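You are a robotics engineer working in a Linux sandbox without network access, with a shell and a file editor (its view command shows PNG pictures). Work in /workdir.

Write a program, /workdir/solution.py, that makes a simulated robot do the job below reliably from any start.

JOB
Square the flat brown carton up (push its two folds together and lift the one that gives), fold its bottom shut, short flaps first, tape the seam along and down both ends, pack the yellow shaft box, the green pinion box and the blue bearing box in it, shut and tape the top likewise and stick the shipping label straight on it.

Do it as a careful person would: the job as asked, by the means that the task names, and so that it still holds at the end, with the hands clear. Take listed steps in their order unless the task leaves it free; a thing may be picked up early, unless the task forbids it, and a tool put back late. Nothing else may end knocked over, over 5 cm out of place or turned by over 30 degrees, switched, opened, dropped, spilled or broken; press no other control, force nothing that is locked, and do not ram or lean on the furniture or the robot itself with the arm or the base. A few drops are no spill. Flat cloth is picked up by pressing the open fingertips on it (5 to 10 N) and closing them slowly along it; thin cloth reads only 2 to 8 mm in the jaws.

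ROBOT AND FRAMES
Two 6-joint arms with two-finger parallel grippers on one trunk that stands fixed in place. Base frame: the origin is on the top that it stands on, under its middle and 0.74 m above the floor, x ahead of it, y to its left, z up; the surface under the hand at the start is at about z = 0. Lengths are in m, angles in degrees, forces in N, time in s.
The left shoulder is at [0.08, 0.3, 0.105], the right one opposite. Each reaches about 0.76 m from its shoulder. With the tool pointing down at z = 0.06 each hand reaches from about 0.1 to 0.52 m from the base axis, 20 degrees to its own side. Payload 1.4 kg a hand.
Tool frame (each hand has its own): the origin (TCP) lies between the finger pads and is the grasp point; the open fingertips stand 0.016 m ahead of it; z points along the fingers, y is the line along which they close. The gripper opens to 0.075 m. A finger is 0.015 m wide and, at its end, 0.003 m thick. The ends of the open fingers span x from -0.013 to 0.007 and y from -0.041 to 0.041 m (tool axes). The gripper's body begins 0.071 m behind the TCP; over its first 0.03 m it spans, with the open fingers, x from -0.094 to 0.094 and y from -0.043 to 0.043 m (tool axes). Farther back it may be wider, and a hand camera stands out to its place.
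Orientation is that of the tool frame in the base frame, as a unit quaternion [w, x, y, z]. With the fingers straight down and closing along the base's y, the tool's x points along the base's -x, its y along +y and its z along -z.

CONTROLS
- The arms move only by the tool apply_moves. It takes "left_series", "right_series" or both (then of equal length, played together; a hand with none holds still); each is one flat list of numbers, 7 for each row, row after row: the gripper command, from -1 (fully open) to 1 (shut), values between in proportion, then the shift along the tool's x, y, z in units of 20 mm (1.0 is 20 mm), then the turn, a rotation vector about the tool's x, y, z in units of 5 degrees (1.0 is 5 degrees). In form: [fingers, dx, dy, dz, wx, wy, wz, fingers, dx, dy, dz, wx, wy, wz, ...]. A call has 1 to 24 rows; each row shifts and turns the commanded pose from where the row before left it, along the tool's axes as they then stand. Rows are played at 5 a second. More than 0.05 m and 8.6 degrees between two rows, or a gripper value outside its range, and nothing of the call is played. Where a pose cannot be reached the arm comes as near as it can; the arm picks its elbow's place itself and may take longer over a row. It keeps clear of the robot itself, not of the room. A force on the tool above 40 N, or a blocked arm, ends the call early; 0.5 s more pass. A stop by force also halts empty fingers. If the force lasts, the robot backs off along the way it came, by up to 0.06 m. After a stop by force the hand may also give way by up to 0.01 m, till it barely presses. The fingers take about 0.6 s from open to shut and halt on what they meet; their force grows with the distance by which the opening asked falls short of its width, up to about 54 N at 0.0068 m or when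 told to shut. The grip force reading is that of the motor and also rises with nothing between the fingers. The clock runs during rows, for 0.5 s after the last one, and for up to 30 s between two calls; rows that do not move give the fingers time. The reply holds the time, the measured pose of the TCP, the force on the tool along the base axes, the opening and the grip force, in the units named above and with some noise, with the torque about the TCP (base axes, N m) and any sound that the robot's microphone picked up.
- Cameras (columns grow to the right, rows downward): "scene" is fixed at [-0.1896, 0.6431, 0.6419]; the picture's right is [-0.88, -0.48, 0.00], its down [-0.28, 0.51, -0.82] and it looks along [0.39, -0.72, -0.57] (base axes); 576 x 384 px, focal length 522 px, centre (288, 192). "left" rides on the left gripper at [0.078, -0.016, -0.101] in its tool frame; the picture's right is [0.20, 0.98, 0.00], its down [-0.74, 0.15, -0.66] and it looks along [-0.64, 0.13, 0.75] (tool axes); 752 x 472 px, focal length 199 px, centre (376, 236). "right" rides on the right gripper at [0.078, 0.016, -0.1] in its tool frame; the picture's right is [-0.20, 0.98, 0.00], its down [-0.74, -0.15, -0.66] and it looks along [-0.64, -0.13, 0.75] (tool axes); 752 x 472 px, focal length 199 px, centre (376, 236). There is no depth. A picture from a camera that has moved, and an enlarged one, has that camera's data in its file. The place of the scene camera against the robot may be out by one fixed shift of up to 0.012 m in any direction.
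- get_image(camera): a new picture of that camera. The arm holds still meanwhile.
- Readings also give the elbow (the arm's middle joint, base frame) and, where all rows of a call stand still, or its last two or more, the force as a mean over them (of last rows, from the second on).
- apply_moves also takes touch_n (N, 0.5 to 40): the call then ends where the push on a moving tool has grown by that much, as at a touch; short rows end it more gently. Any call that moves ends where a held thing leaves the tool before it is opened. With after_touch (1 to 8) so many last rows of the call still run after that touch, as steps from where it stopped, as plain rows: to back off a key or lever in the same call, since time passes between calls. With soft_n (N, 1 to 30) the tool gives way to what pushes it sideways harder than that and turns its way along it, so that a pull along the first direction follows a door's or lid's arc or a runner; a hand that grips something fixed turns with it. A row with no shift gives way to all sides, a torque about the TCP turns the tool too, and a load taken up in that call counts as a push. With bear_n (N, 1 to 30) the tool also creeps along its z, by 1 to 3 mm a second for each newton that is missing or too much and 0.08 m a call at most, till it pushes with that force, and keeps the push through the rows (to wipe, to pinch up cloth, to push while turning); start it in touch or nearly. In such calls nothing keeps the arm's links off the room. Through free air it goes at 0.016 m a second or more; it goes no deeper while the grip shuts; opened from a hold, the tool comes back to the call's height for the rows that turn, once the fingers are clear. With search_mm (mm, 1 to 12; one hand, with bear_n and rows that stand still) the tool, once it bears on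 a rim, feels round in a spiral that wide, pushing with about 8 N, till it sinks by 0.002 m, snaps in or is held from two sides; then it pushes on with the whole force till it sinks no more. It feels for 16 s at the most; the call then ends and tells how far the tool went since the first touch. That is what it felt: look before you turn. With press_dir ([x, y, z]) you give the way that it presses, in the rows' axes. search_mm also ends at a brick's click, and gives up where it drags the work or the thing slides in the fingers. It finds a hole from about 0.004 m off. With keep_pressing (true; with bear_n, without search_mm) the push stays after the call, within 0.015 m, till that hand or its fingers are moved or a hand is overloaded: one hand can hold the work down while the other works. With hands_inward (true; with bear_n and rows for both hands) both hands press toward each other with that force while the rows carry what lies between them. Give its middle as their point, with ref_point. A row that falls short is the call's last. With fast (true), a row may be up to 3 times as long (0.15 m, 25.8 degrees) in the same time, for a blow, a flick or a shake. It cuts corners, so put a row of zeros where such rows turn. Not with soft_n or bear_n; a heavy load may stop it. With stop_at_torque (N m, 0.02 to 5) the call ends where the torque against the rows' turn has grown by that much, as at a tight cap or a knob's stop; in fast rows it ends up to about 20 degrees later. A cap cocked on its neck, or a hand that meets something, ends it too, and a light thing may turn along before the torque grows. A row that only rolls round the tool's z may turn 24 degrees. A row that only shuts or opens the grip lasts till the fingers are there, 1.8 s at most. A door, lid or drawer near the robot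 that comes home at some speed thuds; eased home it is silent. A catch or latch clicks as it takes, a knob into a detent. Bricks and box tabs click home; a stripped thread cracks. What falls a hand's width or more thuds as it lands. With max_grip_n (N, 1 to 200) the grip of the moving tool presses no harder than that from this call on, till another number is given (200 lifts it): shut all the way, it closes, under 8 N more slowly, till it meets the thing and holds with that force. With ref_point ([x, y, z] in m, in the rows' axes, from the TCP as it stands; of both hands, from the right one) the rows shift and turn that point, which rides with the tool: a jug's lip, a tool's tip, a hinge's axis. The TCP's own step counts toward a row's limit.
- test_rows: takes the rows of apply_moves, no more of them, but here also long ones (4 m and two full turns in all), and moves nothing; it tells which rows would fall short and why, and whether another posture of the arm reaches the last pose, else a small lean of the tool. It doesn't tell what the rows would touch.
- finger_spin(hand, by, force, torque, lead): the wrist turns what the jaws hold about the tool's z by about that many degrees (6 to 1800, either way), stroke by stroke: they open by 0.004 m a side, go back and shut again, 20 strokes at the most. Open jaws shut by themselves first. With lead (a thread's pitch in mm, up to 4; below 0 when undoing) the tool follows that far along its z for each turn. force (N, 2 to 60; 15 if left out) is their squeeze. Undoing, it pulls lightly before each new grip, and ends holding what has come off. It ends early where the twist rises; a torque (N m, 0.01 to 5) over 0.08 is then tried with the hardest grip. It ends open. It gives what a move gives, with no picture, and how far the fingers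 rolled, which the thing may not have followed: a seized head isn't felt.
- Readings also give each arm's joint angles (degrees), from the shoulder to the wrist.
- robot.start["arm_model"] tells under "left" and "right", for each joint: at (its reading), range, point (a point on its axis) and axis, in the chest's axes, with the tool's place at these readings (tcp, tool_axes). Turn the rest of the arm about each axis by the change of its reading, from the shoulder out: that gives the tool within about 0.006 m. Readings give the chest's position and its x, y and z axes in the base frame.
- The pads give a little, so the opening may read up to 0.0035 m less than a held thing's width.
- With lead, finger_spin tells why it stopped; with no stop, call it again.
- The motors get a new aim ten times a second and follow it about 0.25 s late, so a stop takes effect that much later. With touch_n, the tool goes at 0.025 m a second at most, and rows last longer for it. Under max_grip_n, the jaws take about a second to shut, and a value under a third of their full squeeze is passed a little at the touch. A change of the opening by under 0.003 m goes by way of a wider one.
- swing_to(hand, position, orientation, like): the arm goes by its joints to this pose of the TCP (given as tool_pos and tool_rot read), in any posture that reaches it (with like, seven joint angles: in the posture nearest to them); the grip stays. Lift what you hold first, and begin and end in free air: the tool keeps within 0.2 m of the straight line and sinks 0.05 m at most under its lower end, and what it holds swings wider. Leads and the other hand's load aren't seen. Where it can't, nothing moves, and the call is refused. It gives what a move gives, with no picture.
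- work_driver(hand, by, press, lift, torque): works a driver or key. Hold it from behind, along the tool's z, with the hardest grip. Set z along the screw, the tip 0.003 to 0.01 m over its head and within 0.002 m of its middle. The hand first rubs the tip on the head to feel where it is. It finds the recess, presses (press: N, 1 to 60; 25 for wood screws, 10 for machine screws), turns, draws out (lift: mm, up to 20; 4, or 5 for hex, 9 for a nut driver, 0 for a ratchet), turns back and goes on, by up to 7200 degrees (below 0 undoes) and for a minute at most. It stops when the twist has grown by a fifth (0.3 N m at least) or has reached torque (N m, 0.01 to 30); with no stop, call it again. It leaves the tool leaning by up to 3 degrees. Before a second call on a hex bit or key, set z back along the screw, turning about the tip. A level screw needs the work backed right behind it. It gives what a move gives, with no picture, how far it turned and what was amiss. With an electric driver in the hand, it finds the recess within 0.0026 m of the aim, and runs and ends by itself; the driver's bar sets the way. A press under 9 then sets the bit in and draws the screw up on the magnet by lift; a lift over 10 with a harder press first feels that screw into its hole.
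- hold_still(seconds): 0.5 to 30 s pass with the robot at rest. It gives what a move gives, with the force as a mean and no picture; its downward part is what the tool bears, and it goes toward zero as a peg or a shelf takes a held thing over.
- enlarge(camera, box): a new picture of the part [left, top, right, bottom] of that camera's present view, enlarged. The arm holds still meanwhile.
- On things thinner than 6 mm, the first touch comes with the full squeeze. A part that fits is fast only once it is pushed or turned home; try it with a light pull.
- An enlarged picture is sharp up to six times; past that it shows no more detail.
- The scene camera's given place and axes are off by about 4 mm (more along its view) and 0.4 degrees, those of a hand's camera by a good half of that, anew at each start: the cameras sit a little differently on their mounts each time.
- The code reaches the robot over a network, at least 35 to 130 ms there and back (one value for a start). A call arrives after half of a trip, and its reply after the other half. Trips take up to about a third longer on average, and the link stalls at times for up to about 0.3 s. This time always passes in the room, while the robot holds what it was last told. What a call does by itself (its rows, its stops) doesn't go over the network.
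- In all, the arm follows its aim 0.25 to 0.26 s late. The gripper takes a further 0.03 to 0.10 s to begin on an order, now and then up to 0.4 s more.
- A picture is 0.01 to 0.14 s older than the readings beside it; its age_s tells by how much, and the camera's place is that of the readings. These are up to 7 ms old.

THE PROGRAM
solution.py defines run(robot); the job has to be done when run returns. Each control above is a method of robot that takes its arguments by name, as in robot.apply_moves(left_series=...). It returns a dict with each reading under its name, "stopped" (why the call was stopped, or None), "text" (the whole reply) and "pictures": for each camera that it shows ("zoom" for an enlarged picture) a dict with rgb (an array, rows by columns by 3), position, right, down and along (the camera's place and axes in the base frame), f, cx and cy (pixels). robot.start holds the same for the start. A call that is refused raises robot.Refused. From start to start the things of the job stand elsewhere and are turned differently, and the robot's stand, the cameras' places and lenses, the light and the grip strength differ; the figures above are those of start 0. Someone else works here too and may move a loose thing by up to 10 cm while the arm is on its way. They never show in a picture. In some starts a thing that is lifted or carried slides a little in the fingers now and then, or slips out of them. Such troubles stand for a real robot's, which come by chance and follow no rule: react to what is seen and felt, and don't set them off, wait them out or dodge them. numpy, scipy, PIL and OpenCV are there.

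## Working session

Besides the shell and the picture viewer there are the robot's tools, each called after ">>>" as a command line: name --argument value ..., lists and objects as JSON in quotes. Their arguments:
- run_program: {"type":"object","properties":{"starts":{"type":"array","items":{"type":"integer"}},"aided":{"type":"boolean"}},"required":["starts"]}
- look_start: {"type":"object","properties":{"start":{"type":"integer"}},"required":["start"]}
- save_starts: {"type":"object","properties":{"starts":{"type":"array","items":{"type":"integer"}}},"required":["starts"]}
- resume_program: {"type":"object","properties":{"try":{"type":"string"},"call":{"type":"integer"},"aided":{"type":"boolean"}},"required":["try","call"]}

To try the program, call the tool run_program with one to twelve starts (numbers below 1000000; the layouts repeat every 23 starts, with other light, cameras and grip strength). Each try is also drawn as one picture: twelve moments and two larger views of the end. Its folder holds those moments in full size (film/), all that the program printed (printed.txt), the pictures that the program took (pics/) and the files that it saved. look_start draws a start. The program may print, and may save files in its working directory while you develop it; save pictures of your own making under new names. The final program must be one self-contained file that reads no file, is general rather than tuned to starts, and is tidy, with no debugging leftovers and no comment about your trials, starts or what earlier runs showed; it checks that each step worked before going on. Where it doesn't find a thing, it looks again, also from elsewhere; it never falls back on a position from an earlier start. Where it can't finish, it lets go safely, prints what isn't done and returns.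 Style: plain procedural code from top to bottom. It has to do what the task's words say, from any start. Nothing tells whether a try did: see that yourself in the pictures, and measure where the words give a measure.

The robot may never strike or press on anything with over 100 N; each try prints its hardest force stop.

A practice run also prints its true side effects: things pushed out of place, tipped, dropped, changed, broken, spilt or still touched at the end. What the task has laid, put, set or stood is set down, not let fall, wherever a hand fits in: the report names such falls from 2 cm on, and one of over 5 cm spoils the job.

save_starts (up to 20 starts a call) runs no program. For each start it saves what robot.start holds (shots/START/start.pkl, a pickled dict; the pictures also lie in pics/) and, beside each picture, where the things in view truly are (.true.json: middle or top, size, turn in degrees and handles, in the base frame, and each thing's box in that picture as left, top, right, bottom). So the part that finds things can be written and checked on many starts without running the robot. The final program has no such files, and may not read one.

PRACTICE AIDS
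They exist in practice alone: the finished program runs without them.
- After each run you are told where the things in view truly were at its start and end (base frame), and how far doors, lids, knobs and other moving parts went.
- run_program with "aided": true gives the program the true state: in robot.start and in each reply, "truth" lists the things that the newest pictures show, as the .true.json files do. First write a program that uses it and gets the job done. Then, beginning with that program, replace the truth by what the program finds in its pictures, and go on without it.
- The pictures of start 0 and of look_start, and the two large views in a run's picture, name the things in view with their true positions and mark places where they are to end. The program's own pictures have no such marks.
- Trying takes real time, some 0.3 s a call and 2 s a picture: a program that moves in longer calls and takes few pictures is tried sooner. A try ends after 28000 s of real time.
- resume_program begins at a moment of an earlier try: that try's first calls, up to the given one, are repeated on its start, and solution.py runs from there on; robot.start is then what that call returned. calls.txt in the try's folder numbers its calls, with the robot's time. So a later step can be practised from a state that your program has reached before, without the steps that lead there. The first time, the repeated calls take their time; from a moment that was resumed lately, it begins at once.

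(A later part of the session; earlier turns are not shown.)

>>> resume_program --try "050_start5" --call 187 --aided true

```text
start 5: the program ran to its end; ended at 548 s after 98 calls; force stops 0; side effects: none; picture: runs/053_start5/film.png
truly, at the start (base frame, m): flat brown carton middle [0.316, 0.24, 0.002], turned 101.0 degrees; yellow shaft box middle [0.191, 0.015, 0.017], turned -5.0 degrees; flat brown carton inside top [0.359, 0.249, 0.089], turned 101.0 degrees; green pinion box middle [0.181, -0.083, 0.015], turned -57.0 degrees; blue bearing box middle [0.326, -0.017, 0.01], turned 109.0 degrees; shipping label middle [0.085, 0.606, 0.075], turned 89.0 degrees; flat brown carton front bottom flap middle [0.408, 0.258, 0.002], turned to 0.0 degrees (shut 90.0, open 0.0); flat brown carton left bottom flap middle [0.411, 0.223, 0.009], turned to 0.0 degrees (shut 90.0, open 0.0); flat brown carton left wall middle [0.322, 0.206, 0.009], turned to 2.0 degrees (shut 90.0, open 0.0); flat brown carton back bottom flap middle [0.374, 0.425, 0.012], turned to 0.0 degrees (shut 90.0, open 0.0); flat brown carton back wall middle [0.282, 0.407, 0.012], turned to 178.0 degrees (shut 90.0, open 0.0); flat brown carton front top flap middle [0.224, 0.222, 0.002], turned to 0.0 degrees (shut 90.0, open 0.0); flat brown carton left top flap middle [0.234, 0.188, 0.009], turned to 0.0 degrees (shut 90.0, open 0.0); flat brown carton back top flap middle [0.19, 0.388, 0.012], turned to 0.0 degrees (shut 90.0, open 0.0); red tape gun middle [0.264, 0.67, 0.029], turned -90.0 degrees
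truly, at the end (base frame, m): flat brown carton middle [0.281, -0.083, 0.052], turned -153.0 degrees; shipping label middle [0.085, 0.606, 0.075], turned 89.0 degrees; red tape gun middle [0.268, 0.674, 0.029], turned -90.0 degrees; label feeder middle [0.052, 0.607, 0.038], turned 89.0 degrees; flat brown carton front top flap middle [0.261, -0.044, 0.103], turned to 90.2 degrees (shut 90.0, open 0.0); flat brown carton right top flap middle [0.171, -0.04, 0.099], turned to 89.9 degrees (shut 90.0, open 0.0); flat brown carton right wall middle [0.132, -0.06, 0.052], turned to 89.4 degrees (shut 90.0, open 0.0); flat brown carton left top flap middle [0.312, 0.029, 0.099], turned to 89.9 degrees (shut 90.0, open 0.0); flat brown carton back top flap middle [0.221, 0.033, 0.103], turned to 90.1 degrees (shut 90.0, open 0.0); flat brown carton left wall middle [0.35, 0.049, 0.052], turned to 89.4 degrees (shut 90.0, open 0.0)
truly, parts that move: flat brown carton front bottom flap turns from 90 (shut) to 0 (open) degrees: 0 at the start, 0 to 90.2 on the way, 90 at the end; flat brown carton left bottom flap turns from 90 (shut) to 0 (open) degrees: 0 at the start, 0 to 90 on the way, 89.8 at the end; flat brown carton left wall turns from 90 (shut) to 0 (open) degrees: 2 at the start, 2 to 89.4 on the way, 89.4 at the end; flat brown carton back bottom flap turns from 90 (shut) to 0 (open) degrees: 0 at the start, 0 to 90.1 on the way, 90 at the end; flat brown carton back wall turns from 90 (shut) to 0 (open) degrees: 178 at the start, 90.6 to 178 on the way, 90.6 at the end; flat brown carton front top flap turns from 90 (shut) to 0 (open) degrees: 0 at the start, 0 to 90.3 on the way, 90.2 at the end; flat brown carton left top flap turns from 90 (shut) to 0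 (open) degrees: 0 at the start, 0 to 124.6 on the way, 89.9 at the end; flat brown carton back top flap turns from 90 (shut) to 0 (open) degrees: 0 at the start, -0.5 to 90.3 on the way, 90.1 at the end
```

```bash
cd /workdir && wc -l src/*.py && cat mk.sh pr.sh
```

```text
   40 src/aid.py
  172 src/carton.py
  102 src/dbg.py
   27 src/dbgtail.py
  173 src/kin.py
  369 src/motion.py
   34 src/pictures.py
  112 src/shapes.py
  179 src/steps.py
  164 src/tape.py
 1372 total
#!/bin/bash
# usage: mk.sh exp.py [run call] -> solution.py = lib + debug + experiment (+ state saved at that call)
cd /workdir
cat $(cat parts.txt) src/dbg.py "$1" src/dbgtail.py > solution.py
if [ -n "$2" ]; then python3 - "$2" "$3" >> solution.py <<'P'
import sys,glob,pickle,base64,zlib
s=pickle.load(open(sorted(glob.glob(f'runs/{sys.argv[1]}*/snaps.pkl'))[-1],'rb'))[int(sys.argv[2])]
print('SAVED =',repr(base64.b64encode(zlib.compress(s)).decode()))
P
fi
python3 -c "import ast;ast.parse(open('/workdir/solution.py').read())"
date +%T
#!/bin/bash
cd /workdir; d=$(ls -d runs/$1* | sort -t/ -k2 -n | tail -1); echo $d; cat $d/printed.txt $d/log.txt
```

```bash
cd /workdir && ./pr.sh | cut -c1-220 | tail -120
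```

```text
runs/053_start5
   pick yellow shaft box 0.5
[361s/102] low: r[0.239 0.046 0.032] e[-3 -1 -2] 0d F[-2 -4 -1] w0.0351 | K[0.246 -0.003 0.053] yaw-155 up+z~0 c89 b[90,90,90,90] t[1,1,1,2?]
   set yellow shaft box [0.259 0.053 0.029] {'centre': [0.254, 0.05, 0.024], 'yaw': -155.0, 'tilt': 0}
   pick green pinion box 0.66
[380s/137] low: r[0.308 -0.009 0.032] e[-1 -2 0] 0d F[-1 -1 2] w0.0525 | K[0.246 -0.003 0.053] yaw-155 up+z~0 c89 b[90,90,90,90] t[1,1,1,2?]
   set green pinion box [0.336 0.006 0.027] {'centre': [0.337, 0.003, 0.022], 'yaw': -155.0, 'tilt': 0}
   pick blue bearing box 0.75
[400s/169] low: r[0.275 -0.023 0.028] e[-1 0 -2] 0d F[0 1 1] w0.0516 | K[0.247 -0.003 0.053] yaw-155 up+z~0 c89 b[90,90,90,90] t[1,1,1,2?]
   set blue bearing box [ 0.276 -0.022  0.022] {'centre': [0.277, -0.025, 0.016], 'yaw': 25.0, 'tilt': 5}
== call 218: packed
   pair 2097 1327 cost 3.40 0.41 room 0.043
[420s/199] bent: l[0.3 0.046 0.065] e[-7 -12 19] 4d F[-5 0 7] r[0.186 -0.063 0.044] e[17 16 12] 6d F[4 1 6] | K[0.246 -0.002 0.052] yaw-155 up+z~0 c89 b[90,90,90,90] t[151,1,124,2?]
[422s/203] held: l[0.293 0.048 0.062] e[14 -22 32] 7d F[1 -1 13] r[0.194 -0.052 0.141] e[-1 2 -6] 1d F[1 0 0] | K[0.246 -0.002 0.052] yaw-155 up+z~0 c89 b[90,90,90,90] t[90,1,125,2?]
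   option right 857 cost 0.17 margin 32 room 0.027
[431s/218] bent: l[0.293 0.048 0.062] e[14 -22 32] 7d F[-1 -1 13] r[0.259 -0.035 0.154] e[9 0 14] 4d F[1 -4 5] | K[0.246 -0.002 0.052] yaw-155 up+z~0 c89 b[90,90,90,90] t[90,46,125,2?]
[435s/223] free: l[0.306 0.05 0.158] e[2 -2 3] 1d F[2 -1 2] r[0.285 -0.085 0.17 ] e[-3 2 -6] 0d F[0 1 -1] | K[0.246 -0.002 0.052] yaw-154 up+z~0 c89 b[90,90,90,90] t[90,23,85,2?]
== call 228: short flaps
   pair 1487 983 cost 0.21 0.13 room 0.033
[447s/244] bent: l[0.24 0.009 0.112] e[10 -21 29] 7d F[0 0 5] r[0.254 -0.015 0.111] e[7 13 21] 6d F[0 0 6] | K[0.246 -0.002 0.052] yaw-154 up+z~0 c89 b[90?,90?,90?,90?] t[90,90,90,86]
[448s/247] free: l[0.217 0.059 0.174] e[1 -2 0] 1d F[2 0 -1] r[0.266 -0.045 0.158] e[-2 -1 -6] 0d F[-1 1 0] | K[0.247 -0.002 0.052] yaw-154 up+z~0 c89 b[90?,90?,90?,90?] t[90,51,88,49]
== call 235: long flaps
   stop: stopped in row 20 (left hand): the arm was blocked; the commanded pose is now the measured one
== call 246: gun ready
   option right 162 cost 1.23 margin 57 room 0.001
[484s/311] hold: r[0.321 0.032 0.107] e[42 56 80] 21d F[0 -3 14] | K[0.246 -0.003 0.052] yaw-155 up+z~0 c89 b[90?,90?,90?,90?] t[90,90,90,90]
#249 d[-1 -2 1] a76 err[-3 7 -2] K[-0 -0] 0 
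#250 d[4 -2 -2] a77 err[-4 6 -1] K[-0 -0] 0 
#251 d[7 -0 -3] a77 err[-5 6 -0] K[-0 -0] 0 rip
#252 d[8 1 -8] a78 err[-6 6 -2] K[-0 -0] 0 snap, rip
#253 d[8 0 -6] a78 err[-6 7 -1] K[-0 -0] 0 
#254 d[22 -0 -4] a79 err[-5 6 -1] K[-0 -0] 0 
#255 d[-1 -2 0] a76 err[-4 6 -1] K[-0 -0] 0 
#256 d[-4 1 -2] a75 err[-3 6 2] K[-0 -0] 0 rip
#257 d[-5 0 -3] a77 err[-3 5 3] K[-0 -0] 0 rip
   option right 130 cost 0.49 margin 28 room 0.022
[503s/367] hold: r[0.3 -0.049 0.108] e[11 31 47] 13d F[1 0 13] | K[0.246 -0.003 0.052] yaw-155 up+z~0 c89 b[90?,90?,90?,90?] t[90,90,90,90]
#261 d[-5 0 -5] a67 err[-3 4 4] K[0 -0] 0 rip, rip
#262 d[-8 -1 -7] a52 err[-2 4 6] K[0 -0] 0 rip, rip
#263 d[-6 -1 -8] a39 err[-2 3 7] K[0 -0] 0 rip
#264 d[-5 -4 -7] a34 err[-1 3 5] K[0 -0] 0 
#265 d[-2 -6 -10] a32 err[-1 3 5] K[0 -0] 0 
#266 d[-2 -6 -3] a28 err[-1 2 5] K[0 -0] 0 
#267 d[-8 -4 -2] a25 err[3 4 5] K[-5 -0] 1 rip
#268 d[-8 -4 -0] a23 err[2 4 6] K[-5 -0] 1 rip
#269 d[-8 -4 1] a25 err[3 5 5] K[-6 -0] 1 snap, rip
#270 d[-7 -5 -3] a43 err[2 4 4] K[-6 -0] 1 
#271 d[-4 -8 4] a50 err[3 5 5] K[-6 -0] 1 
#272 d[ 5 -11 10] a59 err[3 5 5] K[-6 -0] 1 
#273 d[10 -15 17] a67 err[3 5 5] K[-6 -0] 1 
#274 d[-5 -6 -2] a66 err[-2 3 4] K[-6 -0] 1 
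#275 d[-3 -3 -5] a57 err[-1 3 3] K[-6 -0] 1 snap
   settle left 0.015 1.2
== call 284: taped
== call 285: end
```

View /workdir/runs/053_start5/film.png

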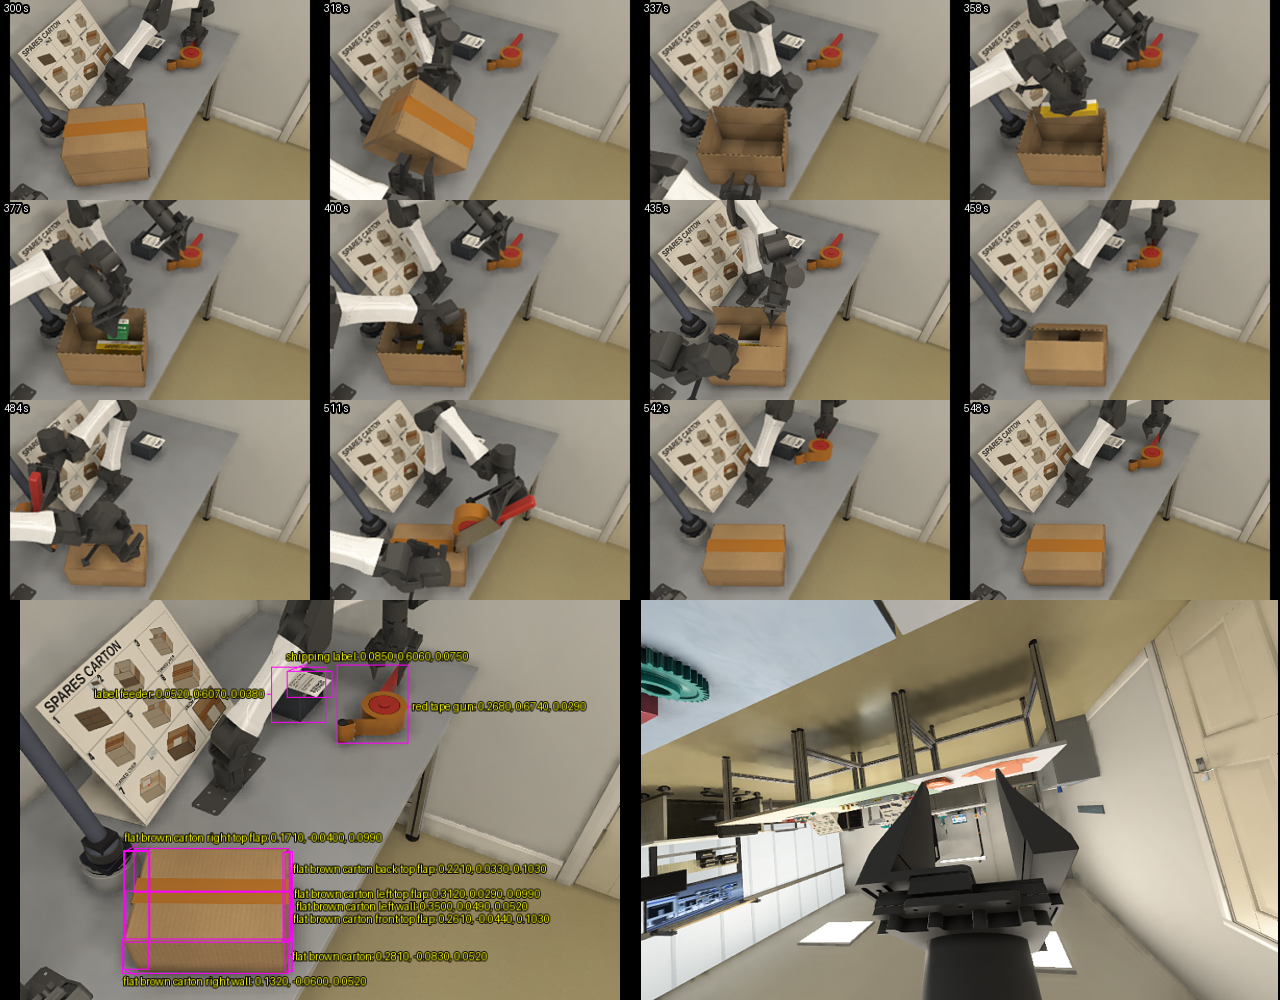

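```bash
cd /workdir && cat src/kin.py src/shapes.py
```

```text
import re

import cv2
import numpy as np
from scipy.optimize import least_squares
from scipy.sparse.csgraph import dijkstra
from scipy.spatial.transform import Rotation

X, Y, Z = np.eye(3)
SIDE = {"left": 1.0, "right": -1.0}
OTHER = {"left": "right", "right": "left"}


class Trouble(Exception):
    """A step did not work."""


# ---------------------------------------------------------------- poses

def unit(v):
    v = np.asarray(v, float)
    return v / np.maximum(np.linalg.norm(v, axis=-1, keepdims=True), 1e-12)


def rot(axis, degrees):
    """Rotation matrix, or one for each of several angles."""
    x, y, z = unit(axis)
    skew = np.array([[0, -z, y], [z, 0, -x], [-y, x, 0]])
    angle = np.radians(np.asarray(degrees, float))[..., None, None]
    return np.eye(3) + np.sin(angle) * skew + (1 - np.cos(angle)) * (skew @ skew)


def rotvec(R):
    return Rotation.from_matrix(R).as_rotvec()


def turned_by(vector):
    return cv2.Rodrigues(np.asarray(vector, float))[0]


def pose(p=(0, 0, 0), R=np.eye(3)):
    p = np.asarray(p, float)
    T = np.zeros(np.broadcast_shapes(p.shape[:-1], R.shape[:-2]) + (4, 4))
    T[..., :3, :3], T[..., :3, 3], T[..., 3, 3] = R, p, 1
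    return T


def inv(T):
    return pose(-T[:3, :3].T @ T[:3, 3], T[:3, :3].T)


def at(T, points):
    return np.asarray(points, float) @ T[:3, :3].T + T[:3, 3]


def shifted(T, d):
    return pose(T[..., :3, 3] + d, T[..., :3, :3])


def about(point, axis, degrees):
    R = rot(axis, degrees)
    return pose(point - R @ point, R)


def frame(z, y):
    """Axes with z as given and y as nearly as possible as given."""
    z = unit(z)
    x = unit(np.cross(y, z))
    return np.stack([x, np.cross(z, x), z], -1)


def blend(A, B, s):
    return pose(A[:3, 3] + s * (B[:3, 3] - A[:3, 3]), A[:3, :3] @ turned_by(s * rotvec(A[:3, :3].T @ B[:3, :3])))


def gap(A, B):
    """Distance (m) and angle (degrees) between two poses."""
    c = (np.trace(A[:3, :3].T @ B[:3, :3]) - 1) / 2
    return np.linalg.norm(A[:3, 3] - B[:3, 3]), np.degrees(np.arccos(np.clip(c, -1, 1)))


def sin(degrees):
    return np.sin(np.radians(degrees))


def cos(degrees):
    return np.cos(np.radians(degrees))


def heading(degrees):
    return np.stack([cos(degrees), sin(degrees), np.zeros_like(degrees, float)], -1)


def bearing(v):
    return np.degrees(np.arctan2(v[1], v[0]))


def wrap(degrees, period=360.0):
    return (degrees + period / 2) % period - period / 2


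def flat_pose(x, y, yaw, z=0.0):
    return pose((x, y, z), rot(Z, yaw))


def pointing(toward, tilt, roll):
    """Tool axes: fingers down, then tilted toward a heading, then rolled."""
    return rot(Z, toward) @ rot(Y, 180 - np.asarray(tilt)) @ rot(Z, -np.asarray(roll))


def grid(*values):
    return [v.ravel() for v in np.meshgrid(*values, indexing="ij")]


# ---------------------------------------------------------------- arm kinematics

UPPER_ARM, FOREARM, WRIST = 0.264, np.array([0.245, 0.06]), 0.074
TCP_FROM_WRIST = np.array([0.044, 0.0, 0.1663])
JOINT_ERROR = {hand: np.zeros(6) for hand in SIDE}      # true angles less those that the motors read
BASE_ERROR = {hand: np.zeros(3) for hand in SIDE}


def arm_base(hand):
    return np.array([0.06, 0.3 * SIDE[hand], 0.105]) + BASE_ERROR[hand]


def joint_limits(hand):
    yaw = (-173, 148) if hand == "left" else (-148, 173)
    low, high = np.array([yaw, (-88, 118), (2, 175), (-88, 88), (-88, 88), (-118, 118)], float).T
    return low + np.maximum(JOINT_ERROR[hand], 0), high + np.minimum(JOINT_ERROR[hand], 0)


def forward(hand, q):
    """Tool pose, and the shoulder, elbow and two wrist points, at joint angles q."""
    q = np.moveaxis(np.asarray(q, float), -1, 0)
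    R = rot(Z, q[0])
    shoulder = arm_base(hand) + 0.02 * R[..., 0]
    elbow = shoulder + UPPER_ARM * (R @ rot(Y, q[1]))[..., 2]
    wrist = elbow + R @ rot(Y, q[1] + q[2]) @ [-FOREARM[1], 0, FOREARM[0]]
    R = R @ rot(Y, q[1] + q[2] + q[3])
    centre = wrist + WRIST * R[..., 2]
    R = R @ rot(X, -q[4]) @ rot(Z, -q[5])
    return pose(centre + R @ TCP_FROM_WRIST, R), (shoulder, elbow, wrist, centre)


def inverse(hand, T):
    """Joint angles for a tool pose, and the degrees left to the nearest limit (below 0: out of reach)."""
    T = np.asarray(T)
    x, y, z = (T[..., :3, k] for k in range(3))
    w = T[..., :3, 3] - T[..., :3, :3] @ TCP_FROM_WRIST - arm_base(hand)
    yaw, out = np.degrees(np.arctan2(w[..., 1], w[..., 0])), np.hypot(w[..., 0], w[..., 1])
    pitch = (np.degrees(np.arctan2(np.sum(z * heading(yaw), -1), z[..., 2])) + 45) % 360 - 45
    swing = np.degrees(np.arcsin(np.clip(np.sum(z * heading(yaw + 90), -1), -1, 1)))
    unrolled = cos(pitch)[..., None] * heading(yaw) - sin(pitch)[..., None] * Z
    roll = np.degrees(np.arctan2(np.sum(unrolled * y, -1), np.sum(unrolled * x, -1)))
    r, h = out - 0.02 - WRIST * sin(pitch), w[..., 2] - WRIST * cos(pitch)
    fore = np.hypot(*FOREARM)
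    stretch = (r ** 2 + h ** 2 - UPPER_ARM ** 2 - fore ** 2) / (2 * UPPER_ARM * fore)
    bend = np.degrees(np.arccos(np.clip(stretch, -1, 1)))
    lift = np.degrees(np.arctan2(r, h) - np.arctan2(fore * sin(bend), UPPER_ARM + fore * cos(bend)))
    elbow = bend + np.degrees(np.arctan2(FOREARM[1], FOREARM[0]))
    q = np.stack([yaw, lift, elbow, pitch - lift - elbow, swing, roll], -1)
    low, high = joint_limits(hand)
    return q, np.minimum.reduce([np.min(q - low, -1), np.min(high - q, -1), (0.99 - stretch) * 100, (out - 0.05) * 300])


def as_true(hand, T):
    """Where the tool truly is when the motors read T."""
    return forward(hand, inverse(hand, shifted(T, BASE_ERROR[hand]))[0] + JOINT_ERROR[hand])[0]


def as_read(hand, T):
    return shifted(forward(hand, inverse(hand, T)[0] - JOINT_ERROR[hand])[0], -BASE_ERROR[hand])


# ---------------------------------------------------------------- shapes: balls for the robot, blocks for the rest

TIP = np.array([-0.003, 0.0, 0.016])
MAST = np.array([(-0.26 * z, 0, z, 0.055 if z < 0.1 else 0.03) for z in np.arange(0.02, 0.7, 0.04)])


def string_of(a, b, radius, count):
    points = np.linspace(a, b, count, axis=-2)
    return np.concatenate([points, np.full_like(points[..., :1], radius)], -1)


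def finger_balls(width):
    """Balls (x, y, z, radius) that fill the fingers, in the tool's frame."""
    balls = []
    for z, back in ((0.013, -0.010), (0.003, -0.016), (-0.009, -0.024), (-0.022, -0.032), (-0.037, -0.045), (-0.056, -0.084)):
        radius = 0.0015 + 0.15 * (0.016 - z)
        front = 0.005 - radius
        for y in (width / 2 + radius, -width / 2 - radius):
            balls.append(string_of((front, y, z), (back, y, z), radius, 2 + int((front - back) / 0.022)))
    return np.vstack(balls)


def palm_balls(hand):
    """Balls that fill the gripper's body and its camera, in the tool's frame."""
    camera = np.array([0.086, -0.017 * SIDE[hand], -0.11])
    parts = [string_of((-0.044, 0, -0.11), (-0.044, 0, -0.175), 0.032, 3),
             string_of((0, 0, -0.122), camera, 0.008, 6)[:-1], [(*camera, 0.014)]]
    return np.vstack(parts + [string_of((x, -0.032, -0.08), (x, 0.032, -0.08), 0.016, 3) for x in (-0.076, -0.044, -0.012)])


def arm_balls(hand, q, gripper):
    """The given balls of the gripper followed by the arm's, in the base frame."""
    T, (shoulder, elbow, wrist, centre) = forward(hand, q)
    across = heading(np.asarray(q, float)[..., 0] + 90)
    outward = np.cross(centre - wrist, across) / WRIST
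    up = np.cross(unit(wrist - elbow), across)
    points = gripper[:, :3] @ np.swapaxes(T[..., :3, :3], -1, -2) + T[..., None, :3, 3]
    return np.concatenate([np.concatenate([points, np.broadcast_to(gripper[:, 3:], points[..., :1].shape)], -1),
                           string_of(centre + 0.035 * outward, centre + 0.066 * outward, 0.034, 2),
                           string_of(wrist, (wrist + centre) / 2 + 0.015 * outward, 0.043, 2),
                           string_of(elbow + 0.045 * up + 0.22 * (wrist - elbow), wrist, 0.036, 6),
                           string_of(elbow, elbow, 0.05, 1), string_of(elbow, shoulder, 0.038, 7)], -2)


def block(T, size):
    return T, np.asarray(size, float) / 2


def off_blocks(balls, blocks):
    """The least distance between a set of balls (or each of many sets) and some blocks."""
    least = np.full(balls.shape[:-2], 1.0)
    for T, half in blocks:
        beyond = np.abs((balls[..., :3] - T[:3, 3]) @ T[:3, :3]) - half
        x, y, z = beyond[..., 0], beyond[..., 1], beyond[..., 2]
        outside = np.sqrt(np.maximum(x, 0) ** 2 + np.maximum(y, 0) ** 2 + np.maximum(z, 0) ** 2)
        least = np.minimum(least, np.min(outside + np.minimum(np.maximum(np.maximum(x, y), z), 0) - balls[..., 3], -1))
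    return least


def off_balls(balls, others):
    squares = (np.sum(balls[..., :3] ** 2, -1)[..., :, None] + np.sum(others[..., :3] ** 2, -1)[..., None, :]
               - 2 * balls[..., :3] @ np.swapaxes(others[..., :3], -1, -2))
    return np.min(np.sqrt(np.maximum(squares, 0)) - balls[..., :, None, 3] - others[..., None, :, 3], (-1, -2))


def off_table(balls):
    return np.min(balls[..., 2] - balls[..., 3], -1)


# ---------------------------------------------------------------- the carton
# Its frame lies in its middle: x along the long walls, z from the bottom to the top. Walls and flaps are
# numbered round z, beginning with the short wall at +x. A flap is open at 0 degrees and shut at 90.

LENGTH, WIDTH, HEIGHT, CARD, FLAP = 0.24, 0.17, 0.102, 0.004, 0.086


def carton_walls(corner):
    """For each wall its frame (x outward, z toward the top), length and height, at a corner angle (90 is square)."""
    slant = heading(-corner) * WIDTH / 2
    walls = []
    for k, (middle, outward) in enumerate(((X * LENGTH / 2, 90 - corner), (-slant, 90), (-X * LENGTH / 2, 270 - corner), (slant, 270))):
        T = pose(middle + heading(outward) * CARD / 2, rot(Z, outward))
        walls.append((T, LENGTH, HEIGHT) if k % 2 else (T, WIDTH, HEIGHT - 2 * CARD))
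    return walls


def carton_blocks(K, corner=90.0, bottom=(0, 0, 0, 0), top=(0, 0, 0, 0)):
    """The four walls, the four bottom flaps and the four top flaps."""
    walls = carton_walls(corner)
    blocks = [block(K @ T, (CARD, length, height)) for T, length, height in walls]
    for end, angles in ((-1, bottom), (1, top)):
        for (T, length, height), angle in zip(walls, angles):
            hinge = K @ T @ pose(end * height / 2 * Z, rot(Y, -end * angle))
            blocks.append(block(hinge @ pose(end * FLAP / 2 * Z), (CARD, length - 0.006, FLAP)))
    return blocks


# ---------------------------------------------------------------- the tape gun
# Its frame lies in the roller's middle: x along the handle toward the roller, z up as it lies on the table.

ROLLER, ROLL, HUB, GUN_LEVEL = 0.012, 0.053, 0.036, 0.029
ROLL_MIDDLE, HANDLE_ROOT, HANDLE_END = np.array([[-0.1025, 0.0595, 0], [-0.1615, 0.0335, 0], [-0.295, 0.0335, 0]])
GUN_HOLD = pose((-0.1795, 0.0335, -0.007), frame(-Z, -Y))
GUN_BALLS = np.vstack([string_of(-0.017 * Z, 0.017 * Z, ROLLER, 3), string_of(HANDLE_ROOT, HANDLE_END + 0.015 * X, 0.018, 5),
                       string_of((-0.03, 0.018, 0), (-0.05, 0.035, 0), 0.024, 2),
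                       [(*(ROLL_MIDDLE + 0.028 * heading(a)), 0.03) for a in range(0, 360, 60)]])


def carried(T, balls):
    return np.column_stack([at(T, balls[:, :3]), balls[:, 3]])
```

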